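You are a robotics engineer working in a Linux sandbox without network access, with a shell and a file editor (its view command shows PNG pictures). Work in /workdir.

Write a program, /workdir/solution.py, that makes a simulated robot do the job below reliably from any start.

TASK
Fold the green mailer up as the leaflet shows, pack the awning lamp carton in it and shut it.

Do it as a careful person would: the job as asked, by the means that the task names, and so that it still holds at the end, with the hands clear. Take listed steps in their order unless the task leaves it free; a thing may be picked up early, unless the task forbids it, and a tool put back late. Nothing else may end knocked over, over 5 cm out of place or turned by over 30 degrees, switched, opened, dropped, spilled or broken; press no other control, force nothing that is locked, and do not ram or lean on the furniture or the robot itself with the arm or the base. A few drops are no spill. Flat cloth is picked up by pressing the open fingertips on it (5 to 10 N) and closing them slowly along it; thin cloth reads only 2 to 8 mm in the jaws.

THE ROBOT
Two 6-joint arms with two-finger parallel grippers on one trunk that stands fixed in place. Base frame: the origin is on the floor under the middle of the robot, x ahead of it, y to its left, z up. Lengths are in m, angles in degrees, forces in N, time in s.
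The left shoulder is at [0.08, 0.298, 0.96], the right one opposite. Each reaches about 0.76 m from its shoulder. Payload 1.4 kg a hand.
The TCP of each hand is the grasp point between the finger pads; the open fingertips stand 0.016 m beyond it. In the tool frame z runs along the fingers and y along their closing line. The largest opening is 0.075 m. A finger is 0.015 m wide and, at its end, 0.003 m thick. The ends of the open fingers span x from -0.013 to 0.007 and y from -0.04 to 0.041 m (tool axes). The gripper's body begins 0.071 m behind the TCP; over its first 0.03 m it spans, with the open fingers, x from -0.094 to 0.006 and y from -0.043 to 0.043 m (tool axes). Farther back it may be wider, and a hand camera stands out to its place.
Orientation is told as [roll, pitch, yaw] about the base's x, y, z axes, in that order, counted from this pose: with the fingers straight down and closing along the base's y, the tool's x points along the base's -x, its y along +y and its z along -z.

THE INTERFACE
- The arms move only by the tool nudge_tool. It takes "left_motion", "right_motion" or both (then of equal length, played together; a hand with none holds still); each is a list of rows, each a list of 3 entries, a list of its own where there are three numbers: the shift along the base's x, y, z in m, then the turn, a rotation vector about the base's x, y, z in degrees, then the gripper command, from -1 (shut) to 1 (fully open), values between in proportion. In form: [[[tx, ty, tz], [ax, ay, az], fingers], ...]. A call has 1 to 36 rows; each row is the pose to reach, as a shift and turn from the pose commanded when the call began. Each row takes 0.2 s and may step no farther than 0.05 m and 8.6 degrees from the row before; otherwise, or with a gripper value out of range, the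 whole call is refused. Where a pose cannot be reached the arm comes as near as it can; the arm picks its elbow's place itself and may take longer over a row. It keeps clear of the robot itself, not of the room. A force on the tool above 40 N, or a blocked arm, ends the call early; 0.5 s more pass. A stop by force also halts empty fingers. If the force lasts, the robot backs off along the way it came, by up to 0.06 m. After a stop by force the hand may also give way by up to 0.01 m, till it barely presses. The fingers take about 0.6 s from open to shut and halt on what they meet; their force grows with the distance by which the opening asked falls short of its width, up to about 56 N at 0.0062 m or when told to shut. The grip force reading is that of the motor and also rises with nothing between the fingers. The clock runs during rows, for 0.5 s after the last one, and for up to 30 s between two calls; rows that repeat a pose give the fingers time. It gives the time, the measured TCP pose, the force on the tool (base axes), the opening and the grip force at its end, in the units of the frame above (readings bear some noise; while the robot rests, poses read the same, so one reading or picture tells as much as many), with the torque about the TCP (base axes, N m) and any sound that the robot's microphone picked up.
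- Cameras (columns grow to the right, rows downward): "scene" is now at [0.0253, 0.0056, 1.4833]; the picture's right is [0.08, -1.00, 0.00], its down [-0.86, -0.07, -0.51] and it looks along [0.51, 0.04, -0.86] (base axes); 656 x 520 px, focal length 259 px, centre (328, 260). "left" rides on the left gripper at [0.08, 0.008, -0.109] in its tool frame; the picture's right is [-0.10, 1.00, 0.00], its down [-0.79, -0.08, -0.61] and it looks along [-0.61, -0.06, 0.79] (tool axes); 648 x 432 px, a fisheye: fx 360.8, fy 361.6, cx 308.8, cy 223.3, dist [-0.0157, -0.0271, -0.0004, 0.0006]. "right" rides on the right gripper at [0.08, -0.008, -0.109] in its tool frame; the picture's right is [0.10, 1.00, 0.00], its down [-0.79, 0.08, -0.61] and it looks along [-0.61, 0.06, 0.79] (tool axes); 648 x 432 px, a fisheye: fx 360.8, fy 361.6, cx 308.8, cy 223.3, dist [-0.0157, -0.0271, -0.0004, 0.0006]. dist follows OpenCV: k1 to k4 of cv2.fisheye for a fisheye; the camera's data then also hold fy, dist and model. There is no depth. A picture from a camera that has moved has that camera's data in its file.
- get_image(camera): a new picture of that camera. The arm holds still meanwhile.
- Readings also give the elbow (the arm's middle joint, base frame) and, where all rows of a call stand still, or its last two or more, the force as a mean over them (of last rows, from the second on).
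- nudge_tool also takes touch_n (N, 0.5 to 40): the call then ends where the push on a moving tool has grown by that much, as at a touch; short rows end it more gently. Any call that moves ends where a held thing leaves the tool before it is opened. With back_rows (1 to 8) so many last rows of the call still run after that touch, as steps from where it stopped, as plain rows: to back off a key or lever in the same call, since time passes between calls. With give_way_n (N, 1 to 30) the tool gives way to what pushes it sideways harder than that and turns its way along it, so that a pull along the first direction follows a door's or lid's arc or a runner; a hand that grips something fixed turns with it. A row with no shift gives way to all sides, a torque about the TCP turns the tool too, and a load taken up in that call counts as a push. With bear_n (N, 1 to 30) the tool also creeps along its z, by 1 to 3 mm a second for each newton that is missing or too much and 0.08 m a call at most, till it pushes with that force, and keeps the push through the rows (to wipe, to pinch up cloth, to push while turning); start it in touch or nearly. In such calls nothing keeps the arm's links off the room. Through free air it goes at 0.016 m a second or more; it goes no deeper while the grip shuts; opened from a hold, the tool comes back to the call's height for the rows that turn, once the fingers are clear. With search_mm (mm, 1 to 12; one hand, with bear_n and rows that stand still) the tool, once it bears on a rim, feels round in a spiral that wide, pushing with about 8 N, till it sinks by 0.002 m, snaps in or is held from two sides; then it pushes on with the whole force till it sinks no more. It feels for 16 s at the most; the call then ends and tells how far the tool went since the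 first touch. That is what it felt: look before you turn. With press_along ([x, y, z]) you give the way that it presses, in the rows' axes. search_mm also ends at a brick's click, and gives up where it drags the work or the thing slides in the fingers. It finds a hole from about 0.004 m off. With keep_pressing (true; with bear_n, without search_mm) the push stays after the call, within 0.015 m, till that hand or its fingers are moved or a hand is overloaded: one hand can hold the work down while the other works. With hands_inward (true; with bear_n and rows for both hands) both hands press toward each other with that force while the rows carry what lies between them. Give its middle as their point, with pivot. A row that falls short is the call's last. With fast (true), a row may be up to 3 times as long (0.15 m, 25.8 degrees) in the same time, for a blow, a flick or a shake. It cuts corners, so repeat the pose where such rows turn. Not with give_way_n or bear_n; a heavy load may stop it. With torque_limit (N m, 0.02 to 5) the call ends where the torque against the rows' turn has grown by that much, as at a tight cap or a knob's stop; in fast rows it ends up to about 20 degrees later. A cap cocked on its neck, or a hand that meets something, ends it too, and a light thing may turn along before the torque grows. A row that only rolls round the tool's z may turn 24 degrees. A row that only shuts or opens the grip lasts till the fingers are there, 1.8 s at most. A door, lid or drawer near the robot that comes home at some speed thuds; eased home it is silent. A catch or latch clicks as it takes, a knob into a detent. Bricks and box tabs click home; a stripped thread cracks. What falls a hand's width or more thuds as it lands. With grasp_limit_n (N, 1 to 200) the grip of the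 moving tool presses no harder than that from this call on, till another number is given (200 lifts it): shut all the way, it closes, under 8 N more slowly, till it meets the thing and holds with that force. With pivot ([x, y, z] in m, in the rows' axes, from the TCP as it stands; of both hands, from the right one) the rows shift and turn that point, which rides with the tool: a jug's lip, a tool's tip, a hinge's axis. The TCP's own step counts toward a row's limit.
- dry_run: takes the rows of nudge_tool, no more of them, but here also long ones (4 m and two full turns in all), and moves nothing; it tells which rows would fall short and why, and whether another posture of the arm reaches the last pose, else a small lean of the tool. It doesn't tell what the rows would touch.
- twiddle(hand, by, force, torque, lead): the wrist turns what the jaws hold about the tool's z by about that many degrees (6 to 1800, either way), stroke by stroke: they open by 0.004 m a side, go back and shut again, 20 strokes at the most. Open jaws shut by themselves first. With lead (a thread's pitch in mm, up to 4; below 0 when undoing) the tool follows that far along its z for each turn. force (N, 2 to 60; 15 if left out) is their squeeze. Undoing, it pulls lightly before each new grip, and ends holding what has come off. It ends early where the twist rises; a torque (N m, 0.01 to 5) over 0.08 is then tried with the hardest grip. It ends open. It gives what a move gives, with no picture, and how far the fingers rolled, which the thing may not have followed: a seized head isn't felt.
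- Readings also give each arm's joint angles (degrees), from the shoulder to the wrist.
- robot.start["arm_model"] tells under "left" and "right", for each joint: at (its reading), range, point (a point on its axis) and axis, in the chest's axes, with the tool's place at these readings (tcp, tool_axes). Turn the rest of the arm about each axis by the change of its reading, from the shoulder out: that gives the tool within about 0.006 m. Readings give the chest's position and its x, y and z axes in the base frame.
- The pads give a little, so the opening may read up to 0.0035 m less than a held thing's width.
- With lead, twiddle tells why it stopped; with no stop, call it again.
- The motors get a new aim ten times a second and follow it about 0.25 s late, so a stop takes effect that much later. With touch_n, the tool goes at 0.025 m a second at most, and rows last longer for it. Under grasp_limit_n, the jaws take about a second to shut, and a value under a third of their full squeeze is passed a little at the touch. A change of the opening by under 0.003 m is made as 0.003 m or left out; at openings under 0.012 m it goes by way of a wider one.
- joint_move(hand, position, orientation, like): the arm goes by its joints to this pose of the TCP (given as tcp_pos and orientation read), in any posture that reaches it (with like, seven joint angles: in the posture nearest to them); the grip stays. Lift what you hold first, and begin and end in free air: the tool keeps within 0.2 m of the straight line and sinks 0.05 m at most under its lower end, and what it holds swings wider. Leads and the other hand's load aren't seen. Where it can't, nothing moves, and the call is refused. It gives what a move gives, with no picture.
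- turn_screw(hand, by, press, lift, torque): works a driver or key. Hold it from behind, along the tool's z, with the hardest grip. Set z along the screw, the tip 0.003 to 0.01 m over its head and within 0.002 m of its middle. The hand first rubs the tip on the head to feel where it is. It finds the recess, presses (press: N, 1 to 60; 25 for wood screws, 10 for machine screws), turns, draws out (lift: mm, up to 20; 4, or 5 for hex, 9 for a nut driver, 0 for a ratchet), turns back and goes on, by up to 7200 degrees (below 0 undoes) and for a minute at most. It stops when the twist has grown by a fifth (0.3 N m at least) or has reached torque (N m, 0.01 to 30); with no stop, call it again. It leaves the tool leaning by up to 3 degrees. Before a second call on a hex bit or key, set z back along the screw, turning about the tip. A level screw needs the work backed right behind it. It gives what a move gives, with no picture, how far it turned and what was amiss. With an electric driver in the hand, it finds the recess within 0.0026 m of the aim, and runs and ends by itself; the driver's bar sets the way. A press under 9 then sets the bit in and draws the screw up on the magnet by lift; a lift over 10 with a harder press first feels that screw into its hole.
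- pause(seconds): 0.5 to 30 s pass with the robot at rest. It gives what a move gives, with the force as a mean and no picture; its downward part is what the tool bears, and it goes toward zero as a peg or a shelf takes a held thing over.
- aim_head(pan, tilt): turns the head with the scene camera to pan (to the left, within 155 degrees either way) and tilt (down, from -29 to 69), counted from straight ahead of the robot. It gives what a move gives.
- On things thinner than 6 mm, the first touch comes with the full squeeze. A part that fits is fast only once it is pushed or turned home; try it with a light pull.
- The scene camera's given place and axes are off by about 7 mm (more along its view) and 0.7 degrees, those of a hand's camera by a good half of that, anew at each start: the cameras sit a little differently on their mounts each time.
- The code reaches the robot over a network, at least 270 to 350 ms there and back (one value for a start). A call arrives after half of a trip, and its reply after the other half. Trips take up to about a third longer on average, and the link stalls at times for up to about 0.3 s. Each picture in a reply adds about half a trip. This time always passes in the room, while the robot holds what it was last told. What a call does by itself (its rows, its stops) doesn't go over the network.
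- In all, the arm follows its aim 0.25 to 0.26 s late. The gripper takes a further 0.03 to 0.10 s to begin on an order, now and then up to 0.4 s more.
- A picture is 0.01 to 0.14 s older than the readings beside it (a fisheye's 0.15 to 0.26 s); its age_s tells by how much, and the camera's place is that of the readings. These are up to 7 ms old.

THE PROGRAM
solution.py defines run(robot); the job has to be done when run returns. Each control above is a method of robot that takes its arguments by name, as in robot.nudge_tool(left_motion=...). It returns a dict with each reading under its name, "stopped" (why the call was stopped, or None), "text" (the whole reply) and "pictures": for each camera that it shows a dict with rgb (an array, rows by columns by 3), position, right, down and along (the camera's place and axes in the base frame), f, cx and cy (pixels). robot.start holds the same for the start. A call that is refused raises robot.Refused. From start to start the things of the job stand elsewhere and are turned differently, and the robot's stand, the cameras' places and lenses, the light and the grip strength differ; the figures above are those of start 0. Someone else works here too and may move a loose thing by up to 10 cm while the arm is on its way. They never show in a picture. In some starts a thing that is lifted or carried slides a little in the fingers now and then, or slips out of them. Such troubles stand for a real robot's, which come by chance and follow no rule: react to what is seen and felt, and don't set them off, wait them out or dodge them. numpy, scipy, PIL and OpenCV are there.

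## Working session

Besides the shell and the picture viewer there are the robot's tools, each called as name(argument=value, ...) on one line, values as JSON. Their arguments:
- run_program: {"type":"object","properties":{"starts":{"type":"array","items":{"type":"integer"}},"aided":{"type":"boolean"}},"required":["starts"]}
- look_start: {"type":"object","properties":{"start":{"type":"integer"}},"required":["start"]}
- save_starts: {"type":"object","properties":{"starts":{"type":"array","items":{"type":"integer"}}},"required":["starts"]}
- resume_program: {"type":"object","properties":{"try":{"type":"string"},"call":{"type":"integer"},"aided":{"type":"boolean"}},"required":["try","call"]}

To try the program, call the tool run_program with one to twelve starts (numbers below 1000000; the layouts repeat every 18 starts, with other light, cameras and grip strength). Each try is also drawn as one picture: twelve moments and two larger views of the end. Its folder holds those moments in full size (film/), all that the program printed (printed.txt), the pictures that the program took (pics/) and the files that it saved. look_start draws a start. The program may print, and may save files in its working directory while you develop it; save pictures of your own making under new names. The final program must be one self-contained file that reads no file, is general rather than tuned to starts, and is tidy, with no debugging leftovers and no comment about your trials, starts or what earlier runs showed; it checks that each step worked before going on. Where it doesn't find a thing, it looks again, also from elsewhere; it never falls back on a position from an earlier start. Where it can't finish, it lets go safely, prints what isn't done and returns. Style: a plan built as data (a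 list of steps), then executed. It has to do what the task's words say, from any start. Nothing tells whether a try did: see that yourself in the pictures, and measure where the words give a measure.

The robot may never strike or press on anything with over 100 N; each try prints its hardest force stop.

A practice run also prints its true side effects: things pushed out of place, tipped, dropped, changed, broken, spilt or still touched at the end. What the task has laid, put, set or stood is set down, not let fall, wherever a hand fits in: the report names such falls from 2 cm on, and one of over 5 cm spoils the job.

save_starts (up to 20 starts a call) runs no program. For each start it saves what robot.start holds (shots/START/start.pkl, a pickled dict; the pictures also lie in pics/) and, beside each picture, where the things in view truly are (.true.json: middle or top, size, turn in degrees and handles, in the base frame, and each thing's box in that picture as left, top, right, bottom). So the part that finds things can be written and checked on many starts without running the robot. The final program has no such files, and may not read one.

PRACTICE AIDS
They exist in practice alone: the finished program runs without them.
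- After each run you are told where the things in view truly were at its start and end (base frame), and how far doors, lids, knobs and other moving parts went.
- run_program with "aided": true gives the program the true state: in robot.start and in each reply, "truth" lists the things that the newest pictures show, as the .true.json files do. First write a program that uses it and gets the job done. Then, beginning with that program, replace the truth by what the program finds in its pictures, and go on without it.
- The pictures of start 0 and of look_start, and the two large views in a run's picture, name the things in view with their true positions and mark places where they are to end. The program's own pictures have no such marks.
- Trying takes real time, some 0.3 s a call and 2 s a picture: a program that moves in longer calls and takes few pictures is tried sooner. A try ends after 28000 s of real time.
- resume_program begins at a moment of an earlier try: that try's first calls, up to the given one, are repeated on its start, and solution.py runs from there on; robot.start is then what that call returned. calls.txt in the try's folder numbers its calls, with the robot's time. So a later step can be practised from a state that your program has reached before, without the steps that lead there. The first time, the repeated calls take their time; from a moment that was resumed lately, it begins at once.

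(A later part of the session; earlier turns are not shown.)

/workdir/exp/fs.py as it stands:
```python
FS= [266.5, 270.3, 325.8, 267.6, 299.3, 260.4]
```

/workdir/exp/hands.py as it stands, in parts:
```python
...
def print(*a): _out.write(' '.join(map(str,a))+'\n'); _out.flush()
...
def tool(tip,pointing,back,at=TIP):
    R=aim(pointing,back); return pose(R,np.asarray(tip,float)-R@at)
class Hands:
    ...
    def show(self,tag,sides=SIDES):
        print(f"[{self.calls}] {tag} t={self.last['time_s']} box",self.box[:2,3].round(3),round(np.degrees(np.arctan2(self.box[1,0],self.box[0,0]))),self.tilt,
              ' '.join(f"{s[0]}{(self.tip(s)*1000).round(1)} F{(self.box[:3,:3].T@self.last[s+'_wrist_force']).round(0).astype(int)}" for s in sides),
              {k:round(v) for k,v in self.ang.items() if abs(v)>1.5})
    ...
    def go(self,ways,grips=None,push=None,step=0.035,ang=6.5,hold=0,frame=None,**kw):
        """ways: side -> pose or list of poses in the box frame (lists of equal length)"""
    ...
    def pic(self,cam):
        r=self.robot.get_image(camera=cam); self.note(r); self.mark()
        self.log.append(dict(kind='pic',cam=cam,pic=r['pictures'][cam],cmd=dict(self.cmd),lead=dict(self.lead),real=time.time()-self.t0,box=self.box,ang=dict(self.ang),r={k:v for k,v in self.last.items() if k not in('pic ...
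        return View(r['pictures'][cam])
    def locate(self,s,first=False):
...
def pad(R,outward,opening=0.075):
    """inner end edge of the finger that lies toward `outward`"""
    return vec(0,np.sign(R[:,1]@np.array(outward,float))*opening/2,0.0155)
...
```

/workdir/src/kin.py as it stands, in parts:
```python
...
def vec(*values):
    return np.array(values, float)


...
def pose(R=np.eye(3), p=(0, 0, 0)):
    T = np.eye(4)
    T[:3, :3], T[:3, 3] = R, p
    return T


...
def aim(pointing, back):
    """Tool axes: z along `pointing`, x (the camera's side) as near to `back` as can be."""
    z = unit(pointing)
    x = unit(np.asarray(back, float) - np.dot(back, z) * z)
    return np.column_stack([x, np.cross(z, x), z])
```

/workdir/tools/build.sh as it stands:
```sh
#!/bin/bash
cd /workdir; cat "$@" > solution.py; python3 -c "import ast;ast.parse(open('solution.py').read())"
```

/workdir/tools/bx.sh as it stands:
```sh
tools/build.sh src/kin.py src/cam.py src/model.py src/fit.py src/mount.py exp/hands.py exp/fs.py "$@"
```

```bash
cd /workdir
cat > exp/e4.py <<'E'
up=vec(0,0,1)
def scoop(H,s,hinge,out,L,back,tilt=10,hold=None,lean=(0,0,0),phis=(4,10,18,26,34),F=6):
    hinge=vec(*hinge); out=vec(*out); a=np.radians(tilt); pr=-np.sin(a)*out-np.cos(a)*up+vec(*lean)
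    A=H.at[s]=pad(aim(pr,back),out); o='left' if s=='right' else 'right'
    T=lambda r,z: tool(hinge+out*r+up*z,pr,back,A)
    H.go({s:T(L+0.01,0.08),o:pose(hold[:3,:3],hold[:3,3]+[0,0,0.08])},{o:-1,s:1})
    H.locate(s,True); H.locate(o,True)
    H.go({s:T(L+0.008,0.015),o:hold},step=0.02)
    H.locate(s); H.show('low')
    H.go({s:T(L+0.006,0.000),o:hold},push={s:(0,0,-2),o:(0,0,-10)},step=0.005); H.show('down')
    H.go({s:T(L,0.000)},push={s:-F*out-3*up},step=0.002); H.show('in')
    H.pic(s)
    for phi in phis:
        p=np.radians(phi); H.go({s:T(L*np.cos(p),L*np.sin(p))},push={s:-F*(out*np.cos(p)+up*np.sin(p))},step=0.004); H.show(f'phi {phi}')
    H.pic(s)
    H.go({s:T(L+0.015,L*np.sin(p))},push={s:(0,0,0)},step=0.01); H.show('off'); H.pic('scene')
    return T
def bends(H,s,T,L,r=0.045):
    H.go({s:[T(L+0.01,0.004),T(L-0.003,0.004),T(L-0.008,0.03)]},step=0.01); H.show('under')
    for phi in (65,95,125,150):
        p=np.radians(phi); z=min(r*np.sin(p),0.04)
        H.go({s:[T(0.04/np.tan(np.radians(min(phi,100))),0.04),T(z/np.tan(p)+0.001,z)]},push={s:(0,0,0)},step=0.012); H.show(f'push {phi}')
        H.go({s:[T(z/np.tan(p)+0.02,z+0.01),T(L+0.005,0.025)]},step=0.015); H.show('release')
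    H.go({s:T(L+0.005,0.025)},hold=15); H.show('later'); H.pic('scene')
def main(H):
    f=H.robot.start['pictures']['scene']['f']; v=int(np.argmin(abs(np.array(FS)-f))); print('variant',v)
    if v==0:
        T=scoop(H,'right',(0.1083,0,0),(1,0,0),0.131,(0,-1,0),hold=tool([-0.04,0,0.003],(0.2,0,-1),(0,-1,0)),phis=(2,5,10,15,20,27,35))
    if v==1:
        T=scoop(H,'right',(0.085,-0.0665,0),(0,-1,0),0.063,(1,0,0),lean=(-0.4,0,0),hold=tool([-0.09,0.03,0.003],(0.6,0,-1),(0,-1,0))); bends(H,'right',T,0.063)
    if v==2:
        T=scoop(H,'right',(0.105,0.093,0),(1,0,0),0.0624,(0,-1,0),hold=tool([-0.06,0.02,0.003],(0.3,0,-1),(0,-1,0))); bends(H,'right',T,0.0624)
def main0(H): pass
E
tools/bx.sh exp/e4.py; for i in 4 22 40; do python3 tools/fake.py $i; done
cat > tools/lg.sh <<'E'
#!/bin/bash
for d in "$@"; do echo "== $d"; sed -e 's/ (0, 0.74[12])//' -e 's/  */ /g' -e 's/\[ /[/g' -e "s/'//g" -e 's/right /R/g' -e 's/left /L/g' $d/log.txt | cut -c1-230; done
E
chmod +x tools/lg.sh
```

```text
variant 0
real 1.0245826244354248
 ['[17] off t=20.2 box [0.422 0.079] -110 (0, 0.741) l[-46.3 -18.2 -33.4] F[-1 -1  0] r[254.    0.6  76.2] F[0 0 0] {}\n']
variant 1
real 1.084348440170288
 ['[26] later t=42.5 box [0.422 0.079] -110 (0, 0.741) l[-99.4  15.3 -42.6] F[ 0 -1  0] r[  83.8 -134.9   27.8] F[-1  0  0] {}\n']
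variant 2
NO ROOM right [ 30.  83. -76. -15.  -6.  51.] -0.2600659540954049
real 1.1172163486480713
 ['[26] later t=42.5 box [0.422 0.079] -110 (0, 0.741) l[-66.9   2.2 -37. ] F[ 0  0 -1] r[171.9  95.1  27.7] F[0 0 1] {}\n']
```

run_program(starts=[4,22,40], aided=true)

```text
start 4: the program ran to its end; ended at 24 s after 18 calls; force stops 0; side effects: spare mailer is still touched; picture: runs/007_start4/film.png
truly, at the start (base frame, m): green mailer middle [0.422, 0.079, 0.741], turned -110.0 degrees; awning lamp carton middle [0.738, -0.245, 0.756], turned -81.0 degrees; green mailer inside top [0.426, 0.078, 0.743], turned -110.0 degrees; green mailer front wall middle [0.33, 0.112, 0.741], turned to 0.0 degrees (shut 90.0, open 0.0); green mailer left front ear middle [0.376, 0.239, 0.741], turned to -0.0 degrees (shut 90.0, open 0.0); green mailer right front ear middle [0.286, -0.016, 0.741], turned to -0.0 degrees (shut 90.0, open 0.0); green mailer left outer wall middle [0.469, 0.211, 0.741], turned to 0.0 degrees (shut 90.0, open 0.0); green mailer right outer wall middle [0.376, -0.053, 0.741], turned to 0.0 degrees (shut 90.0, open 0.0); green mailer left wall top middle [0.481, 0.244, 0.741], turned to 0.0 degrees (shut 90.0, open 0.0); green mailer back wall middle [0.515, 0.046, 0.741], turned to -0.0 degrees (shut 90.0, open 0.0); green mailer right wall top middle [0.364, -0.086, 0.741], turned to 0.0 degrees (shut 90.0, open 0.0); green mailer left inner wall middle [0.492, 0.276, 0.741], turned to 0.0 degrees (shut 90.0, open 0.0); green mailer left back ear middle [0.559, 0.174, 0.741], turned to 0.0 degrees (shut 90.0, open 0.0); green mailer right inner wall middle [0.352, -0.118, 0.741], turned to 0.0 degrees (shut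 90.0, open 0.0); green mailer right back ear middle [0.468, -0.08, 0.741], turned to 0.0 degrees (shut 90.0, open 0.0); green mailer lid middle [0.606, 0.014, 0.741], turned to -0.0 degrees (shut 90.0, open 0.0)
truly, at the end (base frame, m): green mailer middle [0.423, 0.079, 0.741], turned -110.0 degrees; awning lamp carton middle [0.738, -0.245, 0.756], turned -81.0 degrees; green mailer inside top [0.426, 0.078, 0.743], turned -110.0 degrees; green mailer right inner wall middle [0.353, -0.118, 0.742], turned to -0.6 degrees (shut 90.0, open 0.0); green mailer left outer wall middle [0.469, 0.211, 0.742], turned to 0.0 degrees (shut 90.0, open 0.0); green mailer right wall top middle [0.364, -0.085, 0.742], turned to -0.6 degrees (shut 90.0, open 0.0); green mailer front wall middle [0.33, 0.112, 0.742], turned to 0.0 degrees (shut 90.0, open 0.0); green mailer back wall middle [0.515, 0.047, 0.742], turned to 0.0 degrees (shut 90.0, open 0.0); green mailer right outer wall middle [0.376, -0.053, 0.742], turned to 0.7 degrees (shut 90.0, open 0.0); green mailer left wall top middle [0.481, 0.244, 0.742], turned to -0.0 degrees (shut 90.0, open 0.0); green mailer left front ear middle [0.376, 0.239, 0.742], turned to 0.0 degrees (shut 90.0, open 0.0); green mailer left back ear middle [0.559, 0.174, 0.742], turned to 0.0 degrees (shut 90.0, open 0.0); green mailer right back ear middle [0.469, -0.08, 0.742], turned to 0.0 degrees (shut 90.0, open 0.0); green mailer right front ear middle [0.286, -0.015, 0.742], turned to 0.0 degrees (shut 90.0, open 0.0); green mailer left inner wall middle [0.492, 0.277, 0.742], turned to -0.0 degrees (shut 90.0, open 0.0); green mailer lid middle [0.606, 0.014, 0.742], turned to -0.0 degrees (shut 90.0, open 0.0)
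truly, parts that move: green mailer front wall turns from 90 (shut) to 0 (open) degrees: 0 at the start, 0 to 0 on the way, 0 at the end; green mailer left front ear turns from 90 (shut) to 0 (open) degrees: -0 at the start, -0 to -0 on the way, 0 at the end; green mailer right front ear turns from 90 (shut) to 0 (open) degrees: -0 at the start, -0 to -0 on the way, 0 at the end; green mailer left outer wall turns from 90 (shut) to 0 (open) degrees: 0 at the start, 0 to 0 on the way, 0 at the end; green mailer right outer wall turns from 90 (shut) to 0 (open) degrees: 0 at the start, 0 to 8.7 on the way, 0.7 at the end; green mailer left wall top turns from 90 (shut) to 0 (open) degrees: 0 at the start, 0 to 0 on the way, -0 at the end; green mailer back wall turns from 90 (shut) to 0 (open) degrees: -0 at the start, -0 to -0 on the way, 0 at the end; green mailer right wall top turns from 90 (shut) to 0 (open) degrees: 0 at the start, -0.6 to 8.2 on the way, -0.6 at the end

start 22: the program ran to its end; ended at 50 s after 27 calls; force stops 0; side effects: spare mailer is still touched; picture: runs/007_start22/film.png
truly, at the start (base frame, m): green mailer middle [0.422, 0.079, 0.741], turned -110.0 degrees; awning lamp carton middle [0.738, -0.245, 0.756], turned -81.0 degrees; green mailer inside top [0.426, 0.078, 0.743], turned -110.0 degrees; green mailer front wall middle [0.33, 0.112, 0.741], turned to 0.0 degrees (shut 90.0, open 0.0); green mailer left front ear middle [0.376, 0.239, 0.741], turned to -0.0 degrees (shut 90.0, open 0.0); green mailer right front ear middle [0.286, -0.016, 0.741], turned to -0.0 degrees (shut 90.0, open 0.0); green mailer left outer wall middle [0.469, 0.211, 0.741], turned to 0.0 degrees (shut 90.0,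 open 0.0); green mailer left wall top middle [0.481, 0.244, 0.741], turned to 0.0 degrees (shut 90.0, open 0.0); green mailer right outer wall middle [0.376, -0.053, 0.741], turned to 0.0 degrees (shut 90.0, open 0.0); green mailer left inner wall middle [0.492, 0.276, 0.741], turned to 0.0 degrees (shut 90.0, open 0.0); green mailer back wall middle [0.515, 0.046, 0.741], turned to -0.0 degrees (shut 90.0, open 0.0); green mailer right wall top middle [0.364, -0.086, 0.741], turned to 0.0 degrees (shut 90.0, open 0.0); green mailer left back ear middle [0.559, 0.174, 0.741], turned to 0.0 degrees (shut 90.0, open 0.0); green mailer right inner wall middle [0.352, -0.118, 0.741], turned to 0.0 degrees (shut 90.0, open 0.0); green mailer right back ear middle [0.468, -0.08, 0.741], turned to 0.0 degrees (shut 90.0, open 0.0); green mailer lid middle [0.606, 0.014, 0.741], turned to -0.0 degrees (shut 90.0, open 0.0)
truly, at the end (base frame, m): green mailer middle [0.431, 0.071, 0.741], turned -104.0 degrees; awning lamp carton middle [0.738, -0.245, 0.756], turned -81.0 degrees; green mailer inside top [0.435, 0.07, 0.743], turned -104.0 degrees; green mailer left outer wall middle [0.464, 0.207, 0.742], turned to 0.1 degrees (shut 90.0, open 0.0); green mailer right front ear middle [0.304, -0.036, 0.742], turned to 0.0 degrees (shut 90.0, open 0.0); green mailer left back ear middle [0.557, 0.179, 0.742], turned to 0.1 degrees (shut 90.0, open 0.0); green mailer left wall top middle [0.473, 0.241, 0.742], turned to -0.0 degrees (shut 90.0, open 0.0); green mailer front wall middle [0.336, 0.095, 0.742], turned to 1.3 degrees (shut 90.0, open 0.0); green mailer left inner wall middle [0.481, 0.274, 0.742], turned to -0.0 degrees (shut 90.0, open 0.0); green mailer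 right outer wall middle [0.397, -0.065, 0.742], turned to -0.0 degrees (shut 90.0, open 0.0); green mailer back wall middle [0.526, 0.048, 0.741], turned to 0.0 degrees (shut 90.0, open 0.0); green mailer left front ear middle [0.369, 0.225, 0.742], turned to 0.0 degrees (shut 90.0, open 0.0); green mailer right wall top middle [0.389, -0.098, 0.742], turned to 0.0 degrees (shut 90.0, open 0.0); green mailer right inner wall middle [0.381, -0.132, 0.742], turned to -0.0 degrees (shut 90.0, open 0.0); green mailer left lid wing middle [0.65, 0.141, 0.742], turned to 0.1 degrees (shut 90.0, open 0.0); green mailer lid middle [0.62, 0.025, 0.741], turned to -0.0 degrees (shut 90.0, open 0.0)
truly, parts that move: green mailer front wall turns from 90 (shut) to 0 (open) degrees: 0 at the start, 0 to 2.1 on the way, 1.3 at the end; green mailer left front ear turns from 90 (shut) to 0 (open) degrees: -0 at the start, -0 to -0 on the way, 0 at the end; green mailer right front ear turns from 90 (shut) to 0 (open) degrees: -0 at the start, -0 to -0 on the way, 0 at the end; green mailer left outer wall turns from 90 (shut) to 0 (open) degrees: 0 at the start, 0 to 0.1 on the way, 0.1 at the end; green mailer left wall top turns from 90 (shut) to 0 (open) degrees: 0 at the start, 0 to 0 on the way, -0 at the end; green mailer right outer wall turns from 90 (shut) to 0 (open) degrees: 0 at the start, 0 to 0 on the way, -0 at the end; green mailer left inner wall turns from 90 (shut) to 0 (open) degrees: 0 at the start, 0 to 0 on the way, -0 at the end; green mailer back wall turns from 90 (shut) to 0 (open) degrees: -0 at the start, -0 to -0 on the way, 0 at the end

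start 40: the program ran to its end; ended at 47 s after 27 calls; force stops 0; side effects: spare mailer is still touched; picture: runs/007_start40/film.png
truly, at the start (base frame, m): green mailer middle [0.422, 0.079, 0.741], turned -110.0 degrees; awning lamp carton middle [0.738, -0.245, 0.756], turned -81.0 degrees; green mailer inside top [0.426, 0.078, 0.743], turned -110.0 degrees; green mailer front wall middle [0.33, 0.112, 0.741], turned to 0.0 degrees (shut 90.0, open 0.0); green mailer left front ear middle [0.376, 0.239, 0.741], turned to -0.0 degrees (shut 90.0, open 0.0); green mailer left outer wall middle [0.469, 0.211, 0.741], turned to 0.0 degrees (shut 90.0, open 0.0); green mailer left wall top middle [0.481, 0.244, 0.741], turned to 0.0 degrees (shut 90.0, open 0.0); green mailer left inner wall middle [0.492, 0.276, 0.741], turned to 0.0 degrees (shut 90.0, open 0.0); green mailer back wall middle [0.515, 0.046, 0.741], turned to -0.0 degrees (shut 90.0, open 0.0); green mailer left back ear middle [0.559, 0.174, 0.741], turned to 0.0 degrees (shut 90.0, open 0.0); green mailer right front ear middle [0.286, -0.016, 0.741], turned to -0.0 degrees (shut 90.0, open 0.0); green mailer right outer wall middle [0.376, -0.053, 0.741], turned to 0.0 degrees (shut 90.0, open 0.0); green mailer right wall top middle [0.364, -0.086, 0.741], turned to 0.0 degrees (shut 90.0, open 0.0); green mailer right back ear middle [0.468, -0.08, 0.741], turned to 0.0 degrees (shut 90.0, open 0.0); green mailer right inner wall middle [0.352, -0.118, 0.741], turned to 0.0 degrees (shut 90.0, open 0.0); green mailer left lid wing middle [0.647, 0.127, 0.741], turned to 0.0 degrees (shut 90.0, open 0.0)
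truly, at the end (base frame, m): green mailer middle [0.422, 0.079, 0.741], turned -109.0 degrees; awning lamp carton middle [0.738, -0.245, 0.756], turned -81.0 degrees; green mailer inside top [0.426, 0.078, 0.743], turned -109.0 degrees; green mailer right back ear middle [0.469, -0.08, 0.745], turned to 7.1 degrees (shut 90.0, open 0.0); green mailer left outer wall middle [0.469, 0.211, 0.742], turned to 0.0 degrees (shut 90.0, open 0.0); green mailer right outer wall middle [0.376, -0.053, 0.742], turned to 0.0 degrees (shut 90.0, open 0.0); green mailer right wall top middle [0.364, -0.086, 0.742], turned to -0.0 degrees (shut 90.0, open 0.0); green mailer left back ear middle [0.559, 0.174, 0.742], turned to 0.0 degrees (shut 90.0, open 0.0); green mailer left wall top middle [0.481, 0.244, 0.742], turned to -0.0 degrees (shut 90.0, open 0.0); green mailer back wall middle [0.515, 0.046, 0.741], turned to 0.0 degrees (shut 90.0, open 0.0); green mailer right lid wing middle [0.567, -0.1, 0.742], turned to 0.0 degrees (shut 90.0, open 0.0); green mailer right inner wall middle [0.353, -0.118, 0.742], turned to -0.0 degrees (shut 90.0, open 0.0); green mailer left front ear middle [0.376, 0.238, 0.742], turned to 0.0 degrees (shut 90.0, open 0.0); green mailer front wall middle [0.33, 0.112, 0.742], turned to 0.0 degrees (shut 90.0, open 0.0); green mailer left inner wall middle [0.492, 0.276, 0.742], turned to -0.0 degrees (shut 90.0, open 0.0); drill bit middle [0.565, -0.21, 0.743], turned -7.0 degrees
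truly, parts that move: green mailer front wall turns from 90 (shut) to 0 (open) degrees: 0 at the start, 0 to 0 on the way, 0 at the end; green mailer left front ear turns from 90 (shut) to 0 (open) degrees: -0 at the start, -0 to -0 on the way, 0 at the end; green mailer left outer wall turns from 90 (shut) to 0 (open) degrees: 0 at the start, 0 to 0 on the way, 0 at the end; green mailer left wall top turns from 90 (shut) to 0 (open) degrees: 0 at the start, 0 to 0 on the way, -0 at the end; green mailer left inner wall turns from 90 (shut) to 0 (open) degrees: 0 at the start, 0 to 0 on the way, -0 at the end; green mailer back wall turns from 90 (shut) to 0 (open) degrees: -0 at the start, -0 to -0 on the way, 0 at the end; green mailer left back ear turns from 90 (shut) to 0 (open) degrees: 0 at the start, 0 to 0 on the way, 0 at the end; green mailer right front ear turns from 90 (shut) to 0 (open) degrees: -0 at the start, -0 to -0 on the way, -0 at the end
```

```bash
cd /workdir; tools/lg.sh $(ls -d runs/* | tail -3) | sed 's/box \[0.42[23] 0.079\] -110//'
```

```text
== runs/007_start22
variant 1
locate R190 0.42 [1.1 -1.3 2.7 -3.5 2.2 1.5] tip moved [-1.2 -1.7 -1.3]
locate L193 0.6 [1.6 3.1 -6.2 5.7 2.1 -4.6] tip moved [-2.8 -2.2 8.6]
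locate R142 0.45 [1. -1.2 2.5 -3.1 1.8 1.5] tip moved [-0.5 -0.9 0.5]
[5] low t=7.8  l[-89.9 29.9 7.8] F[0 0 2] r[88.5 -140.4 15.9] F[-1 -1 2] {}
[6] down t=10.1  l[-92.4 32.2 1.5] F[-2 4 14] r[92.2 -138. -3.1] F[-1 -1 2] {}
[7] in t=11.8 box [0.424 0.078] -108 l[-91.3 33.4 1.5] F[-2 4 13] r[90.6 -128. -5.1] F[3 -5 2] {}
[9] phi 4 t=13.7 box [0.424 0.077] -108 l[-92. 33.2 1.6] F[-1 4 12] r[91.2 -127.1 -4. ] F[-7 -4 -4] {}
[10] phi 10 t=15.0 box [0.425 0.077] -108 l[-91.6 32.3 1.6] F[-1 4 11] r[94. -127. -1.7] F[-5 -3 -5] {}
[11] phi 18 t=16.6 box [0.429 0.073] -105 l[-91.6 32.3 1.5] F[-1 3 12] r[92.9 -127.9 5.5] F[0 -2 -4] {front: 2}
[12] phi 26 t=18.5 box [0.431 0.072] -104 l[-91.1 31.8 1.5] F[-2 4 13] r[93.8 -104. 21.7] F[-6 2 -2] {}
[13] phi 34 t=19.9 box [0.431 0.072] -104 l[-91.1 31.8 1.4] F[-1 3 12] r[90.4 -95.9 27.8] F[0 -1 -3] {}
[15] off t=22.0 box [0.431 0.071] -104 l[-92.1 31.6 1.4] F[-1 2 12] r[85.3 -139.5 30.5] F[-4 2 -3] {}
[17] under t=25.4 box [0.431 0.071] -104 l[-92. 31.5 1.4] F[-1 2 12] r[85.5 -123.4 27.2] F[0 -1 -4] {}
[18] push 65 t=27.3 box [0.431 0.071] -104 l[-92. 31.5 1.4] F[-1 4 13] r[82.8 -85.9 42.4] F[2 -3 1] {}
[19] release t=29.2 box [0.431 0.071] -104 l[-92. 31.5 1.4] F[0 3 13] r[84.7 -134.9 27. ] F[0 1 2] {}
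[20] push 95 t=31.7 box [0.431 0.071] -104 l[-92. 31.5 1.4] F[-1 2 13] r[86.1 -64. 41.1] F[3 -3 0] {}
[21] release t=33.9 box [0.431 0.071] -104 l[-92. 31.5 1.4] F[0 2 12] r[88.1 -137.2 21. ] F[-4 2 -2] {}
[22] push 125 t=36.7 box [0.431 0.071] -104 l[-92. 31.4 1.4] F[-2 2 12] r[85.1 -41.7 39.9] F[5 -4 0] {}
[23] release t=39.2 box [0.431 0.071] -104 l[-92. 31.4 1.4] F[-1 3 13] r[89.2 -137.2 19.8] F[-4 2 -2] {}
[24] push 150 t=42.2 box [0.431 0.071] -104 l[-92. 31.4 1.4] F[-1 3 13] r[85.5 -29.5 23.7] F[3 -4 1] {}
[25] release t=44.8 box [0.431 0.071] -104 l[-92. 31.4 1.4] F[-2 2 13] r[88.7 -138. 18.4] F[-5 2 -2] {}
[26] later t=49.0 box [0.431 0.071] -104 l[-92. 31.4 1.4] F[-2 3 12] r[87.1 -137.1 19.1] F[-4 1 -2] {}
real 225.67759013175964
== runs/007_start4
variant 0
locate R248 0.49 [0.7 -2.3 2.6 -2.8 1.5 2.7] tip moved [-1.2 -0.7 1.2]
locate L221 0.51 [1.8 1.4 -2.5 3.3 1.8 -4.4] tip moved [-4.6 -2.9 3.7]
locate R156 0.67 [0.8 -2.2 3. -3.2 1.4 1.8] tip moved [0.5 -1.2 -1.9]
[5] low t=6.9  l[-40.9 -2.9 6.3] F[-1 -1 2] r[249.3 -4.8 12.9] F[-1 0 2] {}
[6] down t=8.9  l[-41.5 -0.6 1.7] F[-1 0 12] r[246.7 -2.9 1.6] F[2 -1 7] {}
[7] in t=10.3  l[-41.4 -1.6 1.8] F[0 1 13] r[235.1 -2.6 2.5] F[9 -4 4] {}
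[9] phi 2 t=12.1  l[-41.4 -1.6 1.8] F[-1 0 14] r[234.4 -2.3 5.2] F[6 -2 -3] {}
[10] phi 5 t=13.3  l[-41.4 -1.6 1.8] F[-1 1 13] r[234.6 -2.2 8.8] F[4 -1 -3] {Router: 2}
[11] phi 10 t=14.7  l[-41.4 -1.6 1.8] F[-1 0 13] r[233.6 -2.2 19. ] F[5 0 -4] {Router: 4, Rtop: 3, Rinner: 3}
[12] phi 15 t=16.2  l[-41.4 -1.6 1.8] F[0 0 13] r[231.7 -2.2 29.8] F[6 0 -3] {Router: 6, Rtop: 6, Rinner: 6}
[13] phi 20 t=17.6  l[-41.4 -1.6 1.8] F[-1 -1 14] r[229. -2.2 39.2] F[4 0 -2] {Router: 9, Rtop: 8, Rinner: 8}
[14] phi 27 t=19.2  l[-41.4 -1.6 1.8] F[-1 1 13] r[212.2 1.4 54.6] F[-1 1 -3] {}
[15] phi 35 t=21.0  l[-41.4 -1.6 1.8] F[-1 -1 14] r[195.5 7.3 69.1] F[1 0 -3] {}
[17] off t=23.1  l[-41.4 -1.6 1.8] F[-1 1 13] r[248.5 4.1 72.6] F[-4 4 -1] {}
real 122.03159642219543
== runs/007_start40
variant 2
locate R197 0.48 [0.5 -2.5 3.8 -3.2 1.5 1.8] tip moved [0.3 -1.6 1.1]
locate L227 0.46 [1.7 2. -3.7 3.6 1.7 -4.9] tip moved [-3.9 -0.6 4.3]
locate R122 0.66 [0.6 -2.4 4.2 -3.8 1.4 1.7] tip moved [-0.8 -0.6 -1.7]
[5] low t=7.3  l[-62.5 19.6 5.6] F[0 0 2] r[172.8 90.1 16.3] F[-1 0 1] {}
[6] down t=9.3  l[-62.8 21.4 1. ] F[-1 7 14] r[173.8 88.6 1.8] F[5 -7 4] {}
[7] in t=10.9  l[-62.9 21.5 1. ] F[-1 5 14] r[162.3 89.3 2.3] F[11 -6 2] {}
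[9] phi 4 t=12.7  l[-62.9 21.5 1. ] F[-2 6 14] r[162.2 89.8 7.4] F[8 -3 0] {Rback ear: 4}
[10] phi 10 t=13.9  l[-62.9 21.5 1. ] F[-2 6 14] r[161.6 90. 10.5] F[8 -2 -2] {Rback ear: 7}
[11] phi 18 t=15.4  l[-62.9 21.5 1. ] F[-1 6 14] r[161.8 90.2 12.5] F[6 0 -3] {Rback ear: 8}
[12] phi 26 t=16.8 box [0.422 0.079] -109 l[-62.6 22.5 1. ] F[-2 6 14] r[162.9 87.3 15.1] F[5 2 -2] {Rback ear: 11}
[13] phi 34 t=18.3 box [0.422 0.079] -109 l[-62.6 22.5 1. ] F[-1 5 13] r[157.8 87.5 29.7] F[8 -6 1] {Rback ear: 26}
[15] off t=20.3 box [0.422 0.079] -109 l[-62.5 22.5 1. ] F[-1 6 15] r[183.7 92.1 28.6] F[-5 5 -1] {Rback ear: 8}
[17] under t=23.4 box [0.422 0.079] -109 l[-62.5 22.4 1. ] F[-2 4 14] r[161.6 90.1 24.5] F[1 -2 -2] {Rback ear: 9}
[18] push 65 t=25.3 box [0.422 0.079] -109 l[-62.5 22.5 1. ] F[-2 4 14] r[125.7 95.9 43. ] F[1 0 1] {Rback ear: 9}
[19] release t=27.1 box [0.422 0.079] -109 l[-62.5 22.5 1. ] F[-3 5 13] r[177.5 86.6 14.5] F[-5 6 -3] {Rback ear: 9}
[20] push 95 t=29.6 box [0.422 0.079] -109 l[-62.5 22.5 1. ] F[-3 6 13] r[100.9 94.9 44.8] F[3 -4 1] {Rback ear: 9}
[21] release t=31.6 box [0.422 0.079] -109 l[-62.5 22.5 1. ] F[-2 3 14] r[178.7 87.4 14.3] F[-6 7 -2] {Rback ear: 9}
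NO ROOM R[29. 75. -62. -20. -7. 49.] -0.005481422689435994
[22] push 125 t=34.3 box [0.422 0.079] -109 l[-62.5 22.4 1. ] F[-2 5 14] r[73.7 96.3 44.6] F[4 -3 1] {Rback ear: 9}
[23] release t=36.7 box [0.422 0.079] -109 l[-62.5 22.4 1. ] F[-3 4 14] r[178.5 85.9 15.4] F[-5 7 -2] {Rback ear: 9}
NO ROOM R[30. 83. -76. -15. -6. 50.] -0.2806113794121263
[24] push 150 t=39.7 box [0.422 0.079] -109 l[-62.5 22.4 1. ] F[-1 3 14] r[71.9 92.7 26.7] F[2 -2 0] {Rback ear: 9}
[25] release t=42.1 box [0.422 0.079] -109 l[-62.5 22.4 1. ] F[-3 4 14] r[177.5 88. 15.5] F[-6 6 -2] {Rback ear: 7}
[26] later t=46.2 box [0.422 0.079] -109 l[-62.5 22.4 1. ] F[-2 4 12] r[176. 90.4 15.7] F[-4 5 -1] {Rback ear: 7}
real 218.14522075653076
```

```bash
cd /workdir; ls -la . src exp tools runs
```

```text
.:
total 76
drwxr-xr-x 10 agent agent  4096 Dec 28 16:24 .
drwxr-xr-x 22 root  root   4096 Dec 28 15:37 ..
drwxr-xr-x  2 agent agent  4096 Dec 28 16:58 exp
drwxr-xr-x  2 agent agent  4096 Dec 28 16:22 out
drwxr-xr-x  2 agent agent  4096 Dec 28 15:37 pics
drwxr-xr-x 14 agent agent  4096 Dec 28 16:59 runs
drwxr-xr-x 25 agent agent  4096 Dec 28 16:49 shots
-rw-r--r--  1 agent agent 28720 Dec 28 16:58 solution.py
drwxr-xr-x  2 agent agent  4096 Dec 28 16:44 src
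drwxr-xr-x  3 agent agent  4096 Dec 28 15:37 start0
drwxr-xr-x  2 agent agent  4096 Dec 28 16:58 tools

exp:
total 40
drwxr-xr-x  2 agent agent 4096 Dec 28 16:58 .
drwxr-xr-x 10 agent agent 4096 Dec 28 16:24 ..
-rw-r--r--  1 agent agent 1818 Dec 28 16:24 basic.py
-rw-r--r--  1 agent agent 1615 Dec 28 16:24 e1.py
-rw-r--r--  1 agent agent 1702 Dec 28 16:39 e2.py
-rw-r--r--  1 agent agent 2066 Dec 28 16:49 e3.py
-rw-r--r--  1 agent agent 2111 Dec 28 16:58 e4.py
-rw-r--r--  1 agent agent   47 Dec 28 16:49 fs.py
-rw-r--r--  1 agent agent 7336 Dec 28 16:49 hands.py

runs:
total 56
drwxr-xr-x 14 agent agent 4096 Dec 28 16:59 .
drwxr-xr-x 10 agent agent 4096 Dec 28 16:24 ..
drwxr-xr-x  4 agent agent 4096 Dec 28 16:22 002_start0
drwxr-xr-x  4 agent agent 4096 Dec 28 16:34 003_start0
drwxr-xr-x  4 agent agent 4096 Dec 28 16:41 004_start11
drwxr-xr-x  4 agent agent 4096 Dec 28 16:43 004_start4
drwxr-xr-x  4 agent agent 4096 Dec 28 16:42 004_start7
drwxr-xr-x  4 agent agent 4096 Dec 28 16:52 006_start22
drwxr-xr-x  4 agent agent 4096 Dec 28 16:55 006_start4
drwxr-xr-x  4 agent agent 4096 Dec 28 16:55 006_start40
drwxr-xr-x  4 agent agent 4096 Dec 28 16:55 006_start58
drwxr-xr-x  4 agent agent 4096 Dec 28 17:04 007_start22
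drwxr-xr-x  4 agent agent 4096 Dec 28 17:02 007_start4
drwxr-xr-x  4 agent agent 4096 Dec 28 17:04 007_start40

src:
total 36
drwxr-xr-x  2 agent agent 4096 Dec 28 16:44 .
drwxr-xr-x 10 agent agent 4096 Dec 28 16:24 ..
-rw-r--r--  1 agent agent 1777 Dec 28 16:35 cam.py
-rw-r--r--  1 agent agent 6956 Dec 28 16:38 fit.py
-rw-r--r--  1 agent agent 4158 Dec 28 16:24 kin.py
-rw-r--r--  1 agent agent 3403 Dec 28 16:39 model.py
-rw-r--r--  1 agent agent 2932 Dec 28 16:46 mount.py

tools:
total 48
drwxr-xr-x  2 agent agent 4096 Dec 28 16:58 .
drwxr-xr-x 10 agent agent 4096 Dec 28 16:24 ..
-rwxr-xr-x  1 agent agent  111 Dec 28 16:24 build.sh
-rwxr-xr-x  1 agent agent  102 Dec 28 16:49 bx.sh
-rw-r--r--  1 agent agent 1502 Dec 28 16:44 dev.py
-rw-r--r--  1 agent agent 1333 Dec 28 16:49 fake.py
-rwxr-xr-x  1 agent agent  180 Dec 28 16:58 lg.sh
-rw-r--r--  1 agent agent  804 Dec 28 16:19 mont.py
-rw-r--r--  1 agent agent  897 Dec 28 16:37 t_col.py
-rw-r--r--  1 agent agent 1143 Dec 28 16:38 t_fit.py
-rw-r--r--  1 agent agent 1054 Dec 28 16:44 t_mount.py
-rw-r--r--  1 agent agent 1126 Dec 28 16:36 t_outline.py
```

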